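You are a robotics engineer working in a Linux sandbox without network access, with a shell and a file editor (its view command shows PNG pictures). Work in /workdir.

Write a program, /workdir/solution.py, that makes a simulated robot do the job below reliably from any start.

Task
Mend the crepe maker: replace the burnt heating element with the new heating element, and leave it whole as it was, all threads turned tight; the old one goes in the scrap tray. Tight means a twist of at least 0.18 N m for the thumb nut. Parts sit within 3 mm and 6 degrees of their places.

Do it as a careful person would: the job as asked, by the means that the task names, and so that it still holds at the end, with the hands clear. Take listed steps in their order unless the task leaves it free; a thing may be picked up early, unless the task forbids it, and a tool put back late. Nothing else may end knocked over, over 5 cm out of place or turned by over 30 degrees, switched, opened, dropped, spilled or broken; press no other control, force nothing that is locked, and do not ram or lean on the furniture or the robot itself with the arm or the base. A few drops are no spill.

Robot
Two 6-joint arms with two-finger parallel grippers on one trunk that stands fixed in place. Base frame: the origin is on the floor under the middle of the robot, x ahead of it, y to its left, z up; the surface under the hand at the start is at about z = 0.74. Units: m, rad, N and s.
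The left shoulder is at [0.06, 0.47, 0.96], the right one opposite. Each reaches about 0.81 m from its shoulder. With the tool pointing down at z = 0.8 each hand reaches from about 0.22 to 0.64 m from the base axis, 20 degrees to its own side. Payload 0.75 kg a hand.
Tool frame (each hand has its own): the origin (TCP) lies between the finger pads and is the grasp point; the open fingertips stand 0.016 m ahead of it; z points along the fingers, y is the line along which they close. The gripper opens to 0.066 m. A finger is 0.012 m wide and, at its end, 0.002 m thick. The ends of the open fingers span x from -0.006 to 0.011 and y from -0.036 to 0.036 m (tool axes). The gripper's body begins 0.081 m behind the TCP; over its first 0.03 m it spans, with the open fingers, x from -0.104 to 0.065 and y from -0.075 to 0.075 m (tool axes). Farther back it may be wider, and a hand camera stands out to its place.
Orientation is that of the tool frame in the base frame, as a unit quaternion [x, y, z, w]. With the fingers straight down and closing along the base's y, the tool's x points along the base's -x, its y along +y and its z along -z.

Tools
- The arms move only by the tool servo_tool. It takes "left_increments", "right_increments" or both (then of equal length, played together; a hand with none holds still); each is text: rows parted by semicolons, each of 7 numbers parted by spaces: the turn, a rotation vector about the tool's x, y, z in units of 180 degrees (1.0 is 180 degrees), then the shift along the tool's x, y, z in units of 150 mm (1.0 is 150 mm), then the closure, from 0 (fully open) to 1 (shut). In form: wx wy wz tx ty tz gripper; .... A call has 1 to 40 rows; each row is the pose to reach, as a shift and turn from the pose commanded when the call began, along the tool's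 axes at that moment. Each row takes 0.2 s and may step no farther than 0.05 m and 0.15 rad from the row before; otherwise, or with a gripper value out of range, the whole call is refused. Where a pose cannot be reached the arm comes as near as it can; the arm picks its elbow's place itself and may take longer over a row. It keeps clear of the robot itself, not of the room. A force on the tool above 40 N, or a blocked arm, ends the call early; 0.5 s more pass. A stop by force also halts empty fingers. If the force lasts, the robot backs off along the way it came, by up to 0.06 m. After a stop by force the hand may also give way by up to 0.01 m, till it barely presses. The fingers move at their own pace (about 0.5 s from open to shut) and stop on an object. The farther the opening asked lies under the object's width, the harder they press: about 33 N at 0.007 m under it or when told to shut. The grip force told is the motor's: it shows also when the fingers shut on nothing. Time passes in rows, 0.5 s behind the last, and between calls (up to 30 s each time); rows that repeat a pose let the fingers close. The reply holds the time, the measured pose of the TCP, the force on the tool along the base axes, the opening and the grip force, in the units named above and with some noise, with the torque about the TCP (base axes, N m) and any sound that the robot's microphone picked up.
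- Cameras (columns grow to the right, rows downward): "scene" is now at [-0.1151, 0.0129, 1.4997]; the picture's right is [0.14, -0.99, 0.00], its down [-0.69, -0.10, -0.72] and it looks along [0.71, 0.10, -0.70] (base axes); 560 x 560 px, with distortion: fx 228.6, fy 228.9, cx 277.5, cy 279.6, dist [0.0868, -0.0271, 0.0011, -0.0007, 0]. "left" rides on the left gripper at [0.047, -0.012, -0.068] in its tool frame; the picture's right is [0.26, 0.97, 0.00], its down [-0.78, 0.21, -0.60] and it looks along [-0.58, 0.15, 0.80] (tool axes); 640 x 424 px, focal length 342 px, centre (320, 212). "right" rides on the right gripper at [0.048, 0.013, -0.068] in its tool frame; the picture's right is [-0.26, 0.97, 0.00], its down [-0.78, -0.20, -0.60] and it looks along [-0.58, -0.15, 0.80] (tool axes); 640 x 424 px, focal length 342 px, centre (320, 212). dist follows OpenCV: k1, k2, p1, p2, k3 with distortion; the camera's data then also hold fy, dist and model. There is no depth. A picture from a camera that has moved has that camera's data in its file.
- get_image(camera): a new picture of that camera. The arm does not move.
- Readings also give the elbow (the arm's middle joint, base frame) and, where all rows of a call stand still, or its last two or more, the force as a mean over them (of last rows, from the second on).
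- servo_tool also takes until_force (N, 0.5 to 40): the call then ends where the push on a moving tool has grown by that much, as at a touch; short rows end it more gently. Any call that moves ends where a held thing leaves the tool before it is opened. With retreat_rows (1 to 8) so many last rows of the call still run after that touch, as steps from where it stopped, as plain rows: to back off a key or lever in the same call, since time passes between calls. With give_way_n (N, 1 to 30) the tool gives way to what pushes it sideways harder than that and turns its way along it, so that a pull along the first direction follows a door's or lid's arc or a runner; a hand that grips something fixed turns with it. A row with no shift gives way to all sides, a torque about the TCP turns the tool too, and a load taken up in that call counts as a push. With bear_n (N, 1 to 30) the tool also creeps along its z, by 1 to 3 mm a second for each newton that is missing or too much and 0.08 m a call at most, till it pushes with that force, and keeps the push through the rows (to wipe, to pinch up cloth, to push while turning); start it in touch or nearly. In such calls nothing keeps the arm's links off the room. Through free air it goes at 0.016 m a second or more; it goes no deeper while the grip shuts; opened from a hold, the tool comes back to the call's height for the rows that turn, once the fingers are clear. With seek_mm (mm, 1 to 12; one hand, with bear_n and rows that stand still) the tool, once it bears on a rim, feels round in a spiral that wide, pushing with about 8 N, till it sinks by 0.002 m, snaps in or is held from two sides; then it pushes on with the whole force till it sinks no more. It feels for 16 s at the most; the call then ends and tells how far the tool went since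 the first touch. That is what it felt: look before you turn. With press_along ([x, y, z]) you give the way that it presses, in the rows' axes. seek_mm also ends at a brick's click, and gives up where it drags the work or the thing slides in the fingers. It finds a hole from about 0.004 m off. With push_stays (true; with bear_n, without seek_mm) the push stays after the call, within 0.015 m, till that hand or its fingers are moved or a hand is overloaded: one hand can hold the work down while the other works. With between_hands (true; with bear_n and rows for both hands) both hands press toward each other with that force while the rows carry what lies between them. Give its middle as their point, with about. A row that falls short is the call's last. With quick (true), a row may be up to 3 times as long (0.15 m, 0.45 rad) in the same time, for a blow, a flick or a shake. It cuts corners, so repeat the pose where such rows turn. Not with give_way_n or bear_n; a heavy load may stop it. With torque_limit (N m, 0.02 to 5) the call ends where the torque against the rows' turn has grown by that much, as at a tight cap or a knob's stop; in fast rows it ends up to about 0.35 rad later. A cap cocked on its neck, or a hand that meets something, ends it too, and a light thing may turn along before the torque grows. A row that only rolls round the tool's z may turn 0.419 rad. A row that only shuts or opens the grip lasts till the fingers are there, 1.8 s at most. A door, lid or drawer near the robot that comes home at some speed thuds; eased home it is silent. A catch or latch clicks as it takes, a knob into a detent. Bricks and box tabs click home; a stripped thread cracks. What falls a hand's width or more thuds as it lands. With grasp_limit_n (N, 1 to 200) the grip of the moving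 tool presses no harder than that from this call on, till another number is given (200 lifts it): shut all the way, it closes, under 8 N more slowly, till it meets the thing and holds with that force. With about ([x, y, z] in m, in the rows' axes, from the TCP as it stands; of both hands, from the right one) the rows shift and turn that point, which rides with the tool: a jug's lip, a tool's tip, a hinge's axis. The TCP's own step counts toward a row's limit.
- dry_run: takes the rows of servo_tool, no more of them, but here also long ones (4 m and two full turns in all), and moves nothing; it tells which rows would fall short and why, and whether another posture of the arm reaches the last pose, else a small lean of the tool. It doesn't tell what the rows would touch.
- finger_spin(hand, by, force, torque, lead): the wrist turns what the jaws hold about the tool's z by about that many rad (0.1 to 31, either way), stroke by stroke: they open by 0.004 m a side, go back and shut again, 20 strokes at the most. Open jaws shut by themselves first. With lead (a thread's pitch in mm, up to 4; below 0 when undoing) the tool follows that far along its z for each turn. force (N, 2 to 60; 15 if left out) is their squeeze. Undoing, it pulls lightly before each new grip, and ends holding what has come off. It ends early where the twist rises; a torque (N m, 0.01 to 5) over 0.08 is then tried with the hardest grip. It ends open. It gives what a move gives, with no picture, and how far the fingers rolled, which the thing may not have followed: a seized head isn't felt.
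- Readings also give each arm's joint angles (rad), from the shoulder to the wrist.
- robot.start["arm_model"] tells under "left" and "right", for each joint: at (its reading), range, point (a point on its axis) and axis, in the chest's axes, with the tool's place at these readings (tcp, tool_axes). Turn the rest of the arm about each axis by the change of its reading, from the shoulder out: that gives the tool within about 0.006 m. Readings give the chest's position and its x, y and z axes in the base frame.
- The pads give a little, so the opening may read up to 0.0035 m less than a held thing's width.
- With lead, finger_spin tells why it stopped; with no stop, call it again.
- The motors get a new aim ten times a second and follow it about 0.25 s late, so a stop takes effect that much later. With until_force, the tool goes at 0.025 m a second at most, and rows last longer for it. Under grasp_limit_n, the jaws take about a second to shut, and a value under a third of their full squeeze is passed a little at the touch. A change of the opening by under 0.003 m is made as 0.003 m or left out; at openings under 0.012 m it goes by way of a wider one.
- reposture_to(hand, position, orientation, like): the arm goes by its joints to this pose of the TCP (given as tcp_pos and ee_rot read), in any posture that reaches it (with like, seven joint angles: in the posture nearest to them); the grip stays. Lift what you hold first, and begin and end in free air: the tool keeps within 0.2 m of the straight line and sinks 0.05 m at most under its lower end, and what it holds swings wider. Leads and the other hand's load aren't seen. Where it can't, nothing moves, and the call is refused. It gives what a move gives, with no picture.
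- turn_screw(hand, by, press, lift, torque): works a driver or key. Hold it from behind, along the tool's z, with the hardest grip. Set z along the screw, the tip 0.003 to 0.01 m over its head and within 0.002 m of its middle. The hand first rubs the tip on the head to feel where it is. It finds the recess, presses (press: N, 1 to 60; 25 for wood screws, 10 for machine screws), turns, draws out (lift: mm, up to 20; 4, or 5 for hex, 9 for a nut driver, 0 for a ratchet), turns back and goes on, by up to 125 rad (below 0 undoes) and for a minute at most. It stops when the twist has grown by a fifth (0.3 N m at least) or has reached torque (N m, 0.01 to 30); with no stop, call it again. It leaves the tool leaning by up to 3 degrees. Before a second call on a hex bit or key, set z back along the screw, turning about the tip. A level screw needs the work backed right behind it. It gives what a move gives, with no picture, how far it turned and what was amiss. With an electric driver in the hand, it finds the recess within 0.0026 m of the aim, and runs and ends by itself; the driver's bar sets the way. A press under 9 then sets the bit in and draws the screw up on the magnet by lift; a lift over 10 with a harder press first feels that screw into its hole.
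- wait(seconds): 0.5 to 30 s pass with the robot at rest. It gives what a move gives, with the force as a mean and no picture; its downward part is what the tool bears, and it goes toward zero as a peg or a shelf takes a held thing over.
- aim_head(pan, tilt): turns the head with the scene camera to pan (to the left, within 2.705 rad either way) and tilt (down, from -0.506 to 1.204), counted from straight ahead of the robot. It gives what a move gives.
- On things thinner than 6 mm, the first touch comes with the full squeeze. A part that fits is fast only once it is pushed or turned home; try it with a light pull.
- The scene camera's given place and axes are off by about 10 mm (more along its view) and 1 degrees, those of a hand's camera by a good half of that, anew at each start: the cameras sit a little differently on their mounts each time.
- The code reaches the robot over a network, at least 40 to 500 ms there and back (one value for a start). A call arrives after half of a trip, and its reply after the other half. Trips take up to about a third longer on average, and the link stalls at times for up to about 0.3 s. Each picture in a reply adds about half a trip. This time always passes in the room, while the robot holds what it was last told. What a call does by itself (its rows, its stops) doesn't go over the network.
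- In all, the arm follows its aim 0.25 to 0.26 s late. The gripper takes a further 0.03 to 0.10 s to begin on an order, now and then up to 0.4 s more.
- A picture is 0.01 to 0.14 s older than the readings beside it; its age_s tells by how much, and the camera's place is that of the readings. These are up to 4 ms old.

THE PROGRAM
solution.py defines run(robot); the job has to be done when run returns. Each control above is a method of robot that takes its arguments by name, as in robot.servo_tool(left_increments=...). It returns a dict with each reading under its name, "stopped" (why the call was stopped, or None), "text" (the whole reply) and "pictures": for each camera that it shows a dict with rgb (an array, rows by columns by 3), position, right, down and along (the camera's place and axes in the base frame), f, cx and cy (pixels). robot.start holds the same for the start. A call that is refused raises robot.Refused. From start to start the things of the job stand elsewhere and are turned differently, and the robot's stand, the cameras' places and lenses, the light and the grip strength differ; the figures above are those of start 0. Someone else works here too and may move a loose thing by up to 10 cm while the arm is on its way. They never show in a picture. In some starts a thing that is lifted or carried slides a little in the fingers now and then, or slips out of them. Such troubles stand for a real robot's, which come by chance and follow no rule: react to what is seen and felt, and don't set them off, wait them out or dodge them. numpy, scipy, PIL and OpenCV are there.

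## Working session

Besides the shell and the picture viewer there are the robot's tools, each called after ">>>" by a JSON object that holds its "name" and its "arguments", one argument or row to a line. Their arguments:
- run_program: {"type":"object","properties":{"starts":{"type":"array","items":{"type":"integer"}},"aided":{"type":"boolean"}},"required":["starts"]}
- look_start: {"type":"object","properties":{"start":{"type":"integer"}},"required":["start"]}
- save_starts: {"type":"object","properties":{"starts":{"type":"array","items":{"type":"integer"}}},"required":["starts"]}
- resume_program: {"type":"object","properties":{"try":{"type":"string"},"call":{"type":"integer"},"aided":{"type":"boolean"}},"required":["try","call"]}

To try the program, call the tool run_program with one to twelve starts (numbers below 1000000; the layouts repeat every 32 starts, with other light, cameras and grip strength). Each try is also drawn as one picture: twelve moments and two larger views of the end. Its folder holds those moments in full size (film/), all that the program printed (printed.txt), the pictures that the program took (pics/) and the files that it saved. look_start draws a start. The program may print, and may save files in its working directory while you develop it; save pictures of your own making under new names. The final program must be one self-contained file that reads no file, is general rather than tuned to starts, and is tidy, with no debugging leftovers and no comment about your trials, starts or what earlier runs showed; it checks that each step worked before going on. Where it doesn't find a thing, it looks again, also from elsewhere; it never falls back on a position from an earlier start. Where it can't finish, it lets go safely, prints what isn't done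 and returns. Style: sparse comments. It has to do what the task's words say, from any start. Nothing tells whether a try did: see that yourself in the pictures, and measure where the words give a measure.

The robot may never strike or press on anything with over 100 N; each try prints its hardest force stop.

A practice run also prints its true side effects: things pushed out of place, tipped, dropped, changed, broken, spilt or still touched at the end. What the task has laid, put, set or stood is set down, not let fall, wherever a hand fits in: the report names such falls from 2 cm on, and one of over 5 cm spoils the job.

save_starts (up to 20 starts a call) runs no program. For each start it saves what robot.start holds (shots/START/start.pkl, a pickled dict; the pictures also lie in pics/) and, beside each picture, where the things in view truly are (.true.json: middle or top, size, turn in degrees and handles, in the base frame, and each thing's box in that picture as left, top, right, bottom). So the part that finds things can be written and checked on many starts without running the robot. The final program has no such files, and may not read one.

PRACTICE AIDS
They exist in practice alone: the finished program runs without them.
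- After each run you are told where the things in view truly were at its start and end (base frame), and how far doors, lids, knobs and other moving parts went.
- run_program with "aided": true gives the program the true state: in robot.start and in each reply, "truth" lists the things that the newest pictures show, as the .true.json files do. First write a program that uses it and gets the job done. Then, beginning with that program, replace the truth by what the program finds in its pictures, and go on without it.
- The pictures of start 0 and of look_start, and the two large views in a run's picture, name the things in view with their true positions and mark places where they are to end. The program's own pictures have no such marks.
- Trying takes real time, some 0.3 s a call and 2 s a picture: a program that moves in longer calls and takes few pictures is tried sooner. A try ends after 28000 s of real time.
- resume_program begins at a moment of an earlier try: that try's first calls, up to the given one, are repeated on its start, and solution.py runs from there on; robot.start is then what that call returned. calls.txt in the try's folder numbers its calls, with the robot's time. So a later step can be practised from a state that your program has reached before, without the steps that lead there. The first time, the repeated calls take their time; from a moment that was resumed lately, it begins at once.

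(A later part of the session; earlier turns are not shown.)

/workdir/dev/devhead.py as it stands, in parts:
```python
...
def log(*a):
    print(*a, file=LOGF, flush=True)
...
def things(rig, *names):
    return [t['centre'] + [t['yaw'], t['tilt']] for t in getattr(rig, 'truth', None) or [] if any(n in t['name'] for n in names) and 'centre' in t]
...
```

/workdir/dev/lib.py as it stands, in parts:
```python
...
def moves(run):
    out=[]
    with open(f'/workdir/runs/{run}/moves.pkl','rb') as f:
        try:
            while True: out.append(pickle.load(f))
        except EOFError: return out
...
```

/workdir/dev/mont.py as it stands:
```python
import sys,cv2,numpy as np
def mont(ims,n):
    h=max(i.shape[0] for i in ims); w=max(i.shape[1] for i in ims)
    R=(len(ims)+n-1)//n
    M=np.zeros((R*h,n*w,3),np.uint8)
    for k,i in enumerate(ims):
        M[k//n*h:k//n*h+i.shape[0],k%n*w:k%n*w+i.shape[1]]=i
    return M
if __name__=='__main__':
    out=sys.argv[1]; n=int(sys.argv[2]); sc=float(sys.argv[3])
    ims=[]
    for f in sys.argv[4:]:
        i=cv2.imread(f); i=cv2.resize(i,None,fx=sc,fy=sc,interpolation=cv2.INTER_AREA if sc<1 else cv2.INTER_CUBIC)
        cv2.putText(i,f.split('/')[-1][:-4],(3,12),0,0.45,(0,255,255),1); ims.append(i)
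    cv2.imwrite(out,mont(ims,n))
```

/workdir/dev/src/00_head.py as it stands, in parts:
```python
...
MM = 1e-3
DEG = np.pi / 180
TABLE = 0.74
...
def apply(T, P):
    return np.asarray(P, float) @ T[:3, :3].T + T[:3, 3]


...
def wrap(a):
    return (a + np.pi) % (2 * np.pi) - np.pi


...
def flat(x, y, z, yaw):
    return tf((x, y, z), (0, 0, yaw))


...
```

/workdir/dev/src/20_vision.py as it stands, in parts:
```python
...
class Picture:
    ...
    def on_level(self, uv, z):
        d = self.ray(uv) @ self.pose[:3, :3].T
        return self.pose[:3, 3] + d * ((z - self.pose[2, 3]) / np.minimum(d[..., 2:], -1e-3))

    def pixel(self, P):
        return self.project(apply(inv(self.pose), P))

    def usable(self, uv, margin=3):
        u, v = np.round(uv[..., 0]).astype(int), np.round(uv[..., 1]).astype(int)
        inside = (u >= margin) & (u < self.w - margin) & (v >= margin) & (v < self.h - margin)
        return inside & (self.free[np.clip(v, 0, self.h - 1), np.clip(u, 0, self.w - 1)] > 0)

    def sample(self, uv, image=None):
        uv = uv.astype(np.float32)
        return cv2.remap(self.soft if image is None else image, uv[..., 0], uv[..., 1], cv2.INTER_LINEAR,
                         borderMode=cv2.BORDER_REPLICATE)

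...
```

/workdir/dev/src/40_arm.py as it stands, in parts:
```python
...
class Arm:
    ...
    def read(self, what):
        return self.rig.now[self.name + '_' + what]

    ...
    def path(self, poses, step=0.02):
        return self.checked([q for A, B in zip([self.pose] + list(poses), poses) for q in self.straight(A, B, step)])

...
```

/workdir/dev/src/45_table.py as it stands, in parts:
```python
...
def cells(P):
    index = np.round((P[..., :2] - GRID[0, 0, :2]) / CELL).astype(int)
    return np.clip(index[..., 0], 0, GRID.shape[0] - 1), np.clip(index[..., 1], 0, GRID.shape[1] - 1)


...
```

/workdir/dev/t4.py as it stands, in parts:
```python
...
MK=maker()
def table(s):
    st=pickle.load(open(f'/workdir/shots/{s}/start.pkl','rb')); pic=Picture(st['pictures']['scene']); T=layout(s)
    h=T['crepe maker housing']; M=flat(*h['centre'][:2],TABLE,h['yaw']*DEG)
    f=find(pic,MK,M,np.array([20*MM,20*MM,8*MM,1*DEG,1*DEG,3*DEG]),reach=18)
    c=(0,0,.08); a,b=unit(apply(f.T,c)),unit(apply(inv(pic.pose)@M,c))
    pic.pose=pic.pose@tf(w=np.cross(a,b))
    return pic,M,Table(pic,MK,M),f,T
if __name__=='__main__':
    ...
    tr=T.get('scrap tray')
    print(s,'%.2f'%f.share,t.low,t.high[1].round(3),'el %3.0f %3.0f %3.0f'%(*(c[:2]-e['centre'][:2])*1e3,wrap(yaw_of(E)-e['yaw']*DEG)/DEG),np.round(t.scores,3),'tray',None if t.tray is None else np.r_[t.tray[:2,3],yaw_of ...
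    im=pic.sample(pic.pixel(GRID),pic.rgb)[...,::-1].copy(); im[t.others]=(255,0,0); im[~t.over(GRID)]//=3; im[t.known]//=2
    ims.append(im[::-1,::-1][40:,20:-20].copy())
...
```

View /workdir/pics/a.png

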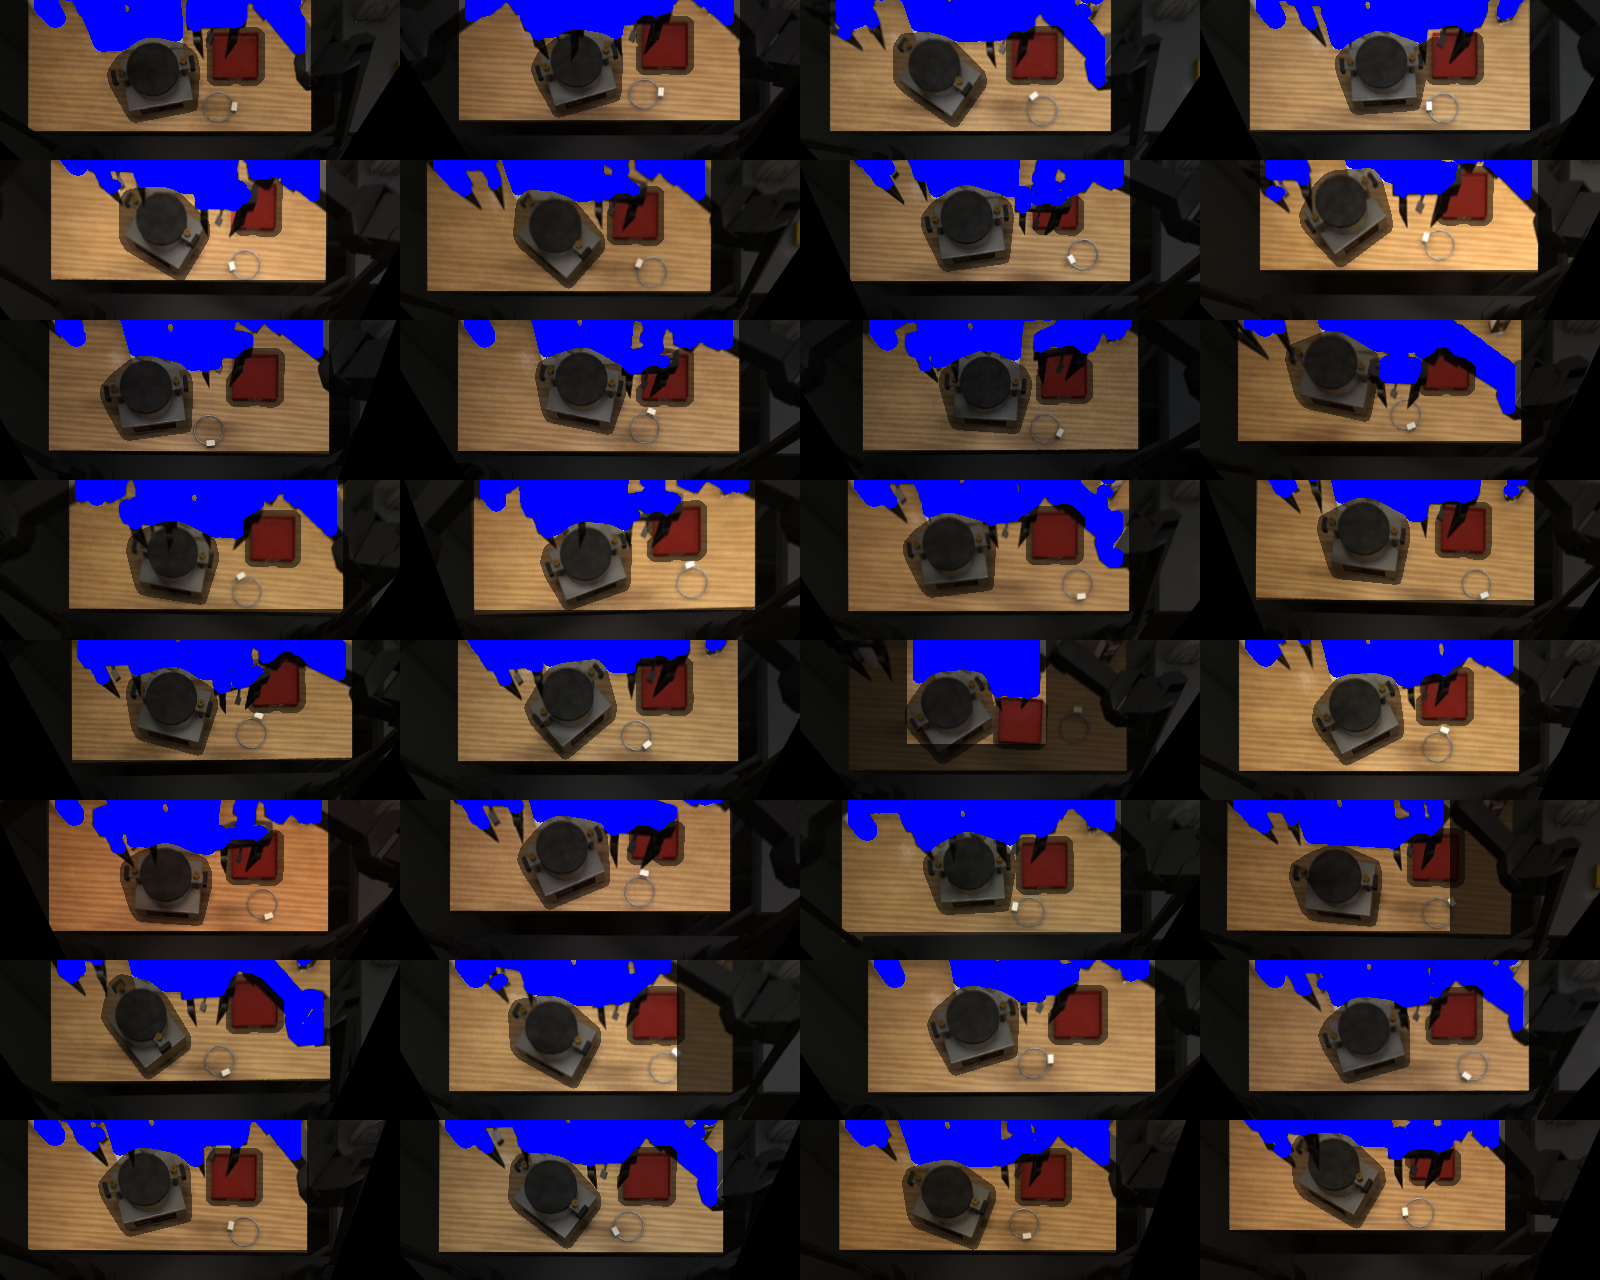

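```bash
cd /workdir/dev; cat > t5.py <<'EOF'
from t4 import *
for s in (0,2,7,11,15,18,20,23,25,28):
    pic,M,t,f,T=table(s)
    uv = pic.pixel(GRID); c = np.log(cv2.GaussianBlur(pic.sample(uv, pic.rgb).astype(np.float32), (0, 0), 0.7) + 3)
    g=c[...,0]-c[...,2]; r=c[...,0]-c[...,1]
    i=cells(np.array([.37,0]))[0]
    js=[cells(np.array([0,y]))[1] for y in (.6,.5,.4,-.05,-.3,-.5)]
    k=cells(T['scrap tray']['centre'][:2]*np.ones(2)) if 'scrap tray' in T else None
    print(s,'warm',[round(float(np.median(g[i-4:i+4,j-3:j+3])),2) for j in js],'red',[round(float(np.median(r[i-4:i+4,j-3:j+3])),2) for j in js],'ref',round(float(np.median(g+t.grey)),2), k and (g[k].round(2),r[k].round(2)),'sd',g[i-6:i+6,js[1]-10:js[1]+10].std().round(2))
EOF
python3 t5.py
```

```text
0 warm [0.78, 0.77, 0.76, 0.69, 0.68, 0.71] red [0.3, 0.3, 0.29, 0.29, 0.26, 0.28] ref 0.75 (np.float32(1.65), np.float32(1.35)) sd 0.03
2 warm [0.69, 0.7, 0.67, 0.63, 0.57, 0.62] red [0.27, 0.27, 0.26, 0.26, 0.22, 0.23] ref 0.67 (np.float32(1.46), np.float32(1.23)) sd 0.03
7 warm [0.79, 0.77, 0.8, 0.7, 0.71, 0.7] red [0.29, 0.28, 0.31, 0.26, 0.27, 0.24] ref 0.78 None sd 0.09
11 warm [0.83, 0.8, 0.82, 0.14, 0.71, 0.72] red [0.3, 0.29, 0.3, 0.05, 0.26, 0.27] ref 0.82 None sd 0.03
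15 warm [0.82, 0.83, 0.78, 0.71, 0.7, 0.77] red [0.3, 0.29, 0.28, 0.26, 0.26, 0.28] ref 0.81 None sd 0.03
18 warm [0.76, 0.73, 0.72, 0.67, 0.65, 0.68] red [0.29, 0.27, 0.27, 0.28, 0.26, 0.26] ref 1.01 (np.float32(1.41), np.float32(1.2)) sd 0.02
20 warm [1.02, 0.97, 0.96, 0.92, 0.89, 0.91] red [0.45, 0.43, 0.43, 0.43, 0.4, 0.4] ref 0.94 (np.float32(0.76), np.float32(0.37)) sd 0.03
23 warm [0.84, 0.83, 0.22, 0.78, 0.76, 0.78] red [0.32, 0.33, 0.09, 0.31, 0.29, 0.29] ref 0.81 (np.float32(1.54), np.float32(1.23)) sd 0.22
25 warm [0.74, 0.71, 0.7, 0.67, 0.61, 0.65] red [0.28, 0.26, 0.26, 0.26, 0.23, 0.24] ref 0.67 (np.float32(1.51), np.float32(1.26)) sd 0.02
28 warm [0.79, 0.79, 0.76, 0.74, 0.66, 0.75] red [0.3, 0.3, 0.29, 0.31, 0.25, 0.29] ref 0.8 (np.float32(1.58), np.float32(1.29)) sd 0.03
```

```bash
cd /workdir/dev; cat > src/45_table.py <<'EOF'


# ---------------------------------------------------------------- the table, from the scene camera

CELL = 0.005
GRID = np.stack(np.meshgrid(np.arange(0.1, 1.1, CELL), np.arange(-1.1, 1.1, CELL), [TABLE], indexing='ij'), -1)[:, :, 0]


def cells(P):
    index = np.round((P[..., :2] - GRID[0, 0, :2]) / CELL).astype(int)
    return np.clip(index[..., 0], 0, GRID.shape[0] - 1), np.clip(index[..., 1], 0, GRID.shape[1] - 1)


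def distances(mask):
    return np.minimum(cv2.distanceTransform((~mask).astype(np.uint8), cv2.DIST_L2, 5), 1000) * CELL


def opened(mask, width):
    kernel = cv2.getStructuringElement(cv2.MORPH_ELLIPSE, (int(width / CELL) | 1,) * 2)
    return cv2.morphologyEx(mask.astype(np.uint8), cv2.MORPH_OPEN, kernel) > 0


def stretch(flags, index):
    """The first and last index of the unbroken run of true flags round an index."""
    gaps = np.flatnonzero(~flags)
    return gaps[gaps < index].max(initial=-1) + 1, gaps[gaps > index].min(initial=len(flags)) - 1


class Table:
    """A top view of the table: its edges, the red tray, grey rings, and how far each place is from other things."""

    def __init__(self, pic, known, M):
        uv = pic.pixel(GRID)
        r, g, b = cv2.split(np.log(cv2.GaussianBlur(pic.sample(uv, pic.rgb).astype(np.float32), (0, 0), 0.7) + 3))
        hidden = np.zeros(g.shape, np.uint8)
        for points in known:
            shadow = np.array(cells(pic.on_level(pic.pixel(points), TABLE))[::-1]).T
            cv2.fillConvexPoly(hidden, cv2.convexHull(shadow), 1)
        hidden = distances(hidden > 0) < 0.025
        beside = ~hidden & (np.abs(GRID[..., :2] - M[:2, 3]) < (0.08, 0.5)).all(-1)
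        self.light, self.grey, red = (c - np.median(c[beside]) for c in (g, b - r, r - g))
        wood = (np.abs(self.grey) < 0.25) & (np.abs(red) < 0.15) & (self.light > -0.8) & pic.usable(uv)
        red = opened(red > 0.45, 0.03)
        hidden |= distances(red) < 0.035
        other = opened(~(wood | hidden), 0.06)
        i, j = cells(M[:3, 3])
        front = stretch(other[:, j - 80:j + 80].mean(1) < 0.4, i - 20)[0]
        right, left = stretch(other[front + 6:front + 46].mean(0) < 0.6, j)
        self.low, self.high = GRID[front + 1, right + 1, :2], GRID[-1, left - 1, :2]
        top = distances(~self.over(GRID)) > 0.03
        self.room = distances(opened(other & top, 0.05))
        self.bare = top & ~hidden
        self.tray = self.find_tray(red & top)

    def over(self, P, overhang=0.0):
        return ((P[..., :2] > self.low - overhang) & (P[..., :2] < self.high + overhang)).all(-1)

    def find_tray(self, red):
        blobs = [b for b in cv2.findContours(red.astype(np.uint8), cv2.RETR_EXTERNAL, cv2.CHAIN_APPROX_NONE)[0]
                 if 0.025 < cv2.contourArea(b) * CELL ** 2 < 0.08]
        if not blobs:
            return None
        (j, i), _, angle = cv2.minAreaRect(max(blobs, key=cv2.contourArea))
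        return flat(*GRID[round(i) - 2, round(j)], wrap(-4 * angle * DEG) / 4)

    def rings(self):
        """Likely poses of an element: a thin grey ring on bare wood, with a light block on it."""
        r = np.hypot(*np.mgrid[-20:21, -20:21]) * CELL / MM
        ring, around = np.abs(r - 72) < 5, (np.abs(r - 72) > 12) & (r < 96)
        grey = np.clip(self.grey, -0.1, 0.3)
        score = cv2.filter2D(grey, -1, ring / ring.sum() - 1.5 * around / around.sum()) * self.bare
        peaks = np.argwhere((score == cv2.dilate(score, np.ones((21, 21)))) & (score > 0.05))
        block, poses = cv2.GaussianBlur(grey * (self.light > -0.15), (0, 0), 2.5), []
        for i, j in sorted(peaks, key=lambda k: -score[tuple(k)])[:3]:
            options = np.array([flat(*GRID[i, j], yaw) for yaw in np.arange(0, 360, 5) * DEG])
            poses.append(options[block[cells(options[:, :3] @ (0, -0.075, 0, 1) + 0.008 * X)].argmax()])
        return poses
EOF
python3 - <<'EOF'
p='/workdir/dev/t4.py'; s=open(p).read()
s=s.replace("Table(pic,MK,M)","Table(pic,[apply(M,MK.data[:,:3])],M)").replace(",np.round(t.scores,3)",",len(t.rings())").replace("im[t.others]","im[t.room==0]").replace("im[t.known]//=2","")
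open(p,'w').write(s)
EOF
python3 t4.py | cut -c1-100; python3 - <<'EOF'
import sys; sys.path.insert(0,'/workdir/dev')
from lib import *
m=moves('014_start14')
for k in m:
    if k['free'] and k['cmd'] and k['op']<0.03:
        print(k['call'],round(k['op'],4),np.round((k['cmd'][-1]-k['q'])*1e3,0),np.sign(k['q']-k['q0']).astype(int),k['F'][2])
EOF
```

```text
0 0.95 [ 0.245 -0.56 ] 0.855 el   3  -6   3 3 tray [ 0.605 -0.18   0.   ] [0.6, -0.17]
1 0.91 [ 0.3 -0.7] 0.7 el   7  -5   4 3 tray [ 0.665 -0.33   0.   ] None
2 0.94 [ 0.245 -0.555] 0.845 el   5  -6  -9 3 tray [ 0.61 -0.18  0.  ] [0.6, -0.17]
3 0.91 [ 0.25 -0.65] 0.75 el  10  -3  -2 3 tray [ 0.61 -0.28  0.  ] None
4 0.93 [ 0.3  -0.63] 0.74 el   3   7  -0 3 tray [ 0.65  -0.295 -1.848] None
5 0.94 [ 0.245 -0.555] 0.86 el  -1 -10  -6 3 tray [ 0.61 -0.18  0.  ] [0.6, -0.17]
6 0.93 [ 0.295 -0.65 ] 0.745 el   5  -8   1 3 tray None [0.65, -0.27]
7 0.87 [ 0.35 -0.69] 0.7 el   6   2  -9 3 tray [ 0.715 -0.33  -2.203] None
8 0.91 [ 0.245 -0.645] 0.75 el   3   2  -1 3 tray [ 0.6   -0.28  -1.685] [0.6, -0.27]
9 0.94 [ 0.245 -0.7  ] 0.71 el  -3  -3  -8 3 tray [ 0.6  -0.33  0.  ] [0.6, -0.32]
10 0.89 [ 0.25 -0.69] 0.68 el  10  -3   7 3 tray [ 0.61  -0.325  0.   ] [0.6, -0.32]
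11 0.85 [ 0.29 -0.61] 0.81 el   5  -6   4 3 tray [ 0.63 -0.24  0.  ] None
12 0.88 [ 0.255 -0.715] 0.65 el   2   6  -6 3 tray [ 0.59 -0.36  0.  ] None
13 0.92 [ 0.25  -0.775] 0.63 el  24 -18 -12 3 tray [ 0.63 -0.39  0.  ] None
14 0.84 [ 0.245 -0.645] 0.755 el   6  -8   5 3 tray [ 0.615 -0.28   0.   ] [0.6, -0.27]
15 0.85 [ 0.3  -0.67] 0.72 el  -9  10  13 3 tray [ 0.635 -0.32   0.   ] None
16 0.93 [ 0.3  -0.76] 0.635 el  12  -5  -8 3 tray [ 0.675 -0.385  0.   ] None
17 0.95 [ 0.295 -0.69 ] 0.705 el   5  -2   6 3 tray [ 0.66 -0.33  0.  ] None
18 0.83 [ 0.25  -0.635] 0.75 el   6   6  -4 1 tray [ 0.48  -0.105 -2.49 ] [0.479, -0.107]
19 0.94 [ 0.245 -0.595] 0.8 el   5  -1   2 3 tray [ 0.605 -0.23   0.   ] [0.6, -0.22]
20 0.86 [ 0.245 -0.64 ] 0.75 el   5  -1   8 3 tray [ 0.6  -0.28  0.  ] [0.6, -0.27]
21 0.95 [ 0.345 -0.65 ] 0.745 el   3  -2  -8 3 tray None None
22 0.93 [ 0.235 -0.605] 0.79 el  10  -3  -4 2 tray [ 0.56 -0.23  0.  ] None
23 0.93 [ 0.245 -0.555] 0.865 el  -4  -6  -4 3 tray [ 0.6  -0.18  0.  ] [0.6, -0.17]
24 0.92 [ 0.295 -0.65 ] 0.74 el  11  -3   9 3 tray [ 0.67 -0.28  0.  ] None
25 0.89 [ 0.245 -0.66 ] 0.75 el   3  -9   3 3 tray [ 0.61 -0.28  0.  ] [0.6, -0.27]
26 0.95 [ 0.24  -0.775] 0.655 el   6  -7   7 3 tray [ 0.615 -0.39   0.   ] None
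27 0.91 [ 0.245 -0.645] 0.75 el   7  -4   3 3 tray [ 0.61 -0.27  0.  ] [0.6, -0.27]
28 0.93 [ 0.25  -0.535] 0.855 el   1   2  -8 3 tray [ 0.6  -0.17  0.  ] [0.6, -0.17]
29 0.96 [ 0.24  -0.615] 0.8 el   1  -9   1 3 tray [ 0.61  -0.235 -1.507] [0.6, -0.22]
30 0.92 [ 0.25 -0.58] 0.8 el   1   1  12 3 tray [ 0.6  -0.22  0.  ] [0.6, -0.22]
31 0.95 [ 0.35  -0.525] 0.85 el   6   7  -7 3 tray None None
212 0.0264 [  2.  -9. -15.   2.   9.   1.] [ 1 -1 -1 -1  1  1] -4.4
213 0.0264 [  2.  16.  11.   4. -10. -10.] [ 1  1  1  1 -1  1] 1.2
267 0.0264 [ -2. -14.  -8.   1.   8.  -3.] [-1 -1 -1  1  1  1] -5.1
268 0.0264 [ -5.  15.   5. -24.  -4.   8.] [-1 -1  1  1 -1 -1] 1.4
281 0.0195 [ -1. -16. -10.   1.   7.   8.] [-1 -1 -1 -1  1 -1] -5.2
283 0.0195 [ -7.   9.  16. -24. -17.  23.] [-1  1  1 -1 -1 -1] 1.7
309 0.0258 [ -8. -17.  -9.   9.   4.  -9.] [-1 -1 -1  1  1  1] -5.8
311 0.0258 [-4. -9. -6. -0. -1. -8.] [-1 -1 -1  1  1 -1] -5.4
313 0.0258 [  3.   6.   4. -31.  -1.  12.] [-1  1 -1  1 -1 -1] 1.6
337 0.0258 [ -5. -18.  -3.  -4.   1.  -0.] [ 1 -1 -1  1  1 -1] -6.4
339 0.0258 [ -7.   8.   5.  35.  -3. -17.] [ 1 -1  1 -1  1  1] 0.9
341 0.0258 [-4. 11.  3.  5.  4. -8.] [-1  1  1  1 -1 -1] 1.8
365 0.0195 [ -4. -15.  -3.  -0.  -5.  -3.] [ 1 -1 -1 -1  1  1] -4.9
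367 0.0195 [ -8.   3.   5.  24.   2. -17.] [ 1  1 -1  1  1  1] 1.7
369 0.0195 [-1.  0.  9.  7. -3. -1.] [-1  1  1 -1 -1  1] 1.5
417 0.027 [ -0. -12.  -1.  -4.   3.   4.] [-1 -1 -1 -1  1  1] -5.1
419 0.027 [ 3. 10.  2.  7. -6. -2.] [ 1  1 -1  1  1  1] 2.0
421 0.027 [ 6.  9.  0.  2.  8. 11.] [ 1  1  1 -1 -1  1] 2.7
```

```bash
cd /workdir/runs; sed -n '/STATE i/,$p' 014_start14/log.txt | grep -v ' pic ' | cut -c1-170 | head -70; for r in 012_start13 013_start15; do echo $r; grep -v ' pic ' $r/log.txt | grep 'servo' | tail -22 | awk '{for(i=1;i<=NF;i++) if($i ~ /^T\[/) printf "%s %s%s%s | ", $4,$i,$(i+1),$(i+2)}'; echo; done
```

```text
STATE i call 431
risen 5.6 [[0.407, 0.271, 0.839, -48.0, 0]]
#432 784.2 servo_ left=31 L[413.8 268.6 856.8] F[-0.1, 0.1, 0.4] T[0.03, -0.12, -0.09] op 40.0/0   rt3068
spot inner nut 0.96 153 [-0.8 -0.9  0.6 -0.   0.1 -0. ]
#434 786.4 servo_ left=1 L[412.1 270.2 855.6] F[1.4, -1.5, 0.4] T[0.0, 0.02, 0.06] op 40.0/0   rt3073
risen 5.3 [[0.407, 0.271, 0.838, -3.0, 0]]
#435 794.0 servo_ left=31 L[412.  267.8 854.1] F[0.0, -0.2, -0.4] T[-0.09, -0.04, -0.05] op 40.3/0   rt3098
spot inner nut 0.93 150 [-0.3  0.1 -0.5 -0.1  0.4  0. ]
#437 796.1 servo_ left=1 L[409.8 268.7 852.9] F[6.5, -3.9, -1.5] T[0.03, 0.07, 0.07] op 40.3/0   rt3103
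risen 3.8 [[0.407, 0.271, 0.838, 52.0, 0]]
#438 803.7 servo_ left=31 L[412.6 267.2 852.2] F[1.6, -0.7, 0.8] T[0.04, 0.05, -0.12] op 40.3/0   rt3128
spot inner nut 0.95 153 [ 0.3 -0.2  0.4 -0.2 -0.1  0. ]
#440 805.8 servo_ left=1 L[410.2 268.6 852. ] F[6.5, -3.6, -2.9] T[0.06, 0.04, -0.11] op 40.3/0   rt3133
risen 3.3 [[0.407, 0.271, 0.837, 109.0, 0]]
#441 813.2 servo_ left=31 L[412.8 267.2 851.5] F[-1.4, 1.4, -0.5] T[-0.02, -0.02, -0.08] op 39.8/0   rt3155
spot inner nut 0.96 154 [-0.  -0.3  0.2 -0.2  0.2 -0. ]
#443 815.3 servo_ left=1 L[411.3 267.5 852.1] F[5.6, -3.7, -2.7] T[0.05, 0.01, -0.06] op 39.8/0   rt3160
risen 2.6 [[0.407, 0.27, 0.836, 167.0, 0]]
#444 822.9 servo_ left=31 L[413.  267.6 851.4] F[-0.2, 0.1, 0.5] T[-0.06, 0.01, -0.04] op 39.8/0   rt3184
spot inner nut 0.96 155 [-0.5  0.2 -0.1 -0.3  0.2 -0. ]
#446 825.1 servo_ left=1 L[410.4 269.4 851.2] F[6.3, -3.4, -2.4] T[0.0, -0.01, -0.1] op 39.8/0   rt3190
risen 1.6 [[0.406, 0.27, 0.835, -139.0, 0]]
#447 832.6 servo_ left=31 L[411.9 268.  850.6] F[-2.3, 1.3, -0.1] T[0.01, -0.01, -0.07] op 39.8/0   rt3217
spot inner nut 0.94 152 [ 0.1  0.3 -0.   0.4 -0.1 -0. ]
risen 0.6 [[0.406, 0.27, 0.834, -98.0, 0]]
STATE j call 448
#449 835.1 servo_ left=2 L[412.6 268.6 850.7] F[-1.2, 0.8, -1.5] T[0.01, -0.11, 0.11] op 26.6/33   rt3224
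#450 842.2 servo_ left=30 torque_limit=0.12 L[412.8 268.4 850.2] F[1.7, -1.9, 0.1] T[0.05, -0.04, 0.35] op 26.2/33   rt3259
True -2.85 [0.05, -0.04, 0.35] [[0.406, 0.27, 0.833, -57.0, 0]] 
#452 847.0 servo_ left=15 L[412.2 269.2 850.3] F[0.7, 0.7, 0.3] T[0.0, 0.03, -0.1] op 40.2/0   rt3273
spot inner nut 0.89 144 [-0.  -0.3  0.3 -0.1  0.1 -0. ]
#454 849.6 servo_ left=2 L[412.1 269.2 850.4] F[1.9, -1.4, 0.0] T[-0.08, 0.18, 0.08] op 26.6/33   rt3282
#455 850.9 servo_ left=30 torque_limit=0.12 L[412.2 269.  850.4] F[-1.1, 0.8, 1.2] T[-0.06, -0.03, -0.35] op 26.4/33 stopped in row 2 (left hand): the torque grew by the 
False 2.76 [-0.06, -0.03, -0.35] [[0.406, 0.27, 0.833, -66.0, 0]] stopped in row 2 (left hand): the torque grew by the amount asked; the commanded pose is now the measure
#457 852.8 servo_ left=1 L[412.2 269.  850.4] F[-0.6, 0.4, -0.2] T[0.04, 0.05, 0.38] op 26.2/33   rt3300
2.759 [0.04, 0.05, 0.38] 0.0262 [[0.406, 0.27, 0.833, -66.0, 0]] 
#459 854.7 servo_ left=1 L[412.4 268.8 850.4] F[-0.6, -0.4, 0.3] T[0.04, 0.0, 0.46] op 26.2/32   rt3316
2.724 [0.04, 0.0, 0.46] 0.0262 [[0.406, 0.27, 0.833, -67.0, 0]] 
#461 856.5 servo_ left=1 L[412.6 268.5 850.5] F[2.0, -1.4, -0.7] T[0.03, 0.06, 0.51] op 26.4/33   rt3327
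2.680 [0.03, 0.06, 0.51] 0.0264 [[0.406, 0.27, 0.833, -67.0, 0]] 
#463 858.3 servo_ left=1 L[413.6 267.  850.5] F[0.1, -1.9, 0.8] T[0.08, -0.03, 0.48] op 26.9/33   rt3338
2.531 [0.08, -0.03, 0.48] 0.0269 [[0.406, 0.27, 0.833, -68.0, 0]] 
#465 860.1 servo_ left=1 L[413.4 265.  850.6] F[2.7, -3.3, 0.3] T[0.07, -0.01, 0.2] op 26.2/33   rt3347
2.370 [0.07, -0.01, 0.2] 0.0262 [[0.406, 0.27, 0.833, -68.0, 0]] 
#467 862.0 servo_ left=1 L[413.3 263.  850.7] F[2.5, -4.9, 0.6] T[0.05, 0.0, 0.43] op 26.1/33   rt3358
2.230 [0.05, 0.0, 0.43] 0.0261 [[0.406, 0.27, 0.833, -68.0, 0]] 
#469 863.8 servo_ left=1 L[413.3 262.9 850.7] F[-0.8, -0.3, 0.5] T[0.01, 0.18, -0.25] op 25.9/33   rt3369
#470 865.1 servo_ left=1 L[413.4 262.7 850.7] F[-1.7, 1.1, -0.5] T[-0.04, -0.01, 0.03] op 44.8/0   rt3374
#471 866.6 servo_ left=3 L[412.5 263.7 887.7] F[0.1, -0.6, -3.4] T[-0.03, -0.01, 0.01] op 44.8/0   rt3376
maker 0.86 866 12 [ 0.4  0.8 -0.   0.  -0.  -0.1] [-0.2 -0.5 -0.4 -0.4  0.1  0. ]
[[0.406, 0.27, 0.801, -100.0, 0], [0.406, 0.27, 0.833, -68.0, 0], [0.332, 0.548, 0.749, -123.0, 0], [0.33, 0.607, 0.749, -90.0, 0]]
012_start13

013_start15
grep: 012_start13/log.txt: No such file or directory
grep: 013_start15/log.txt: No such file or directory
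```

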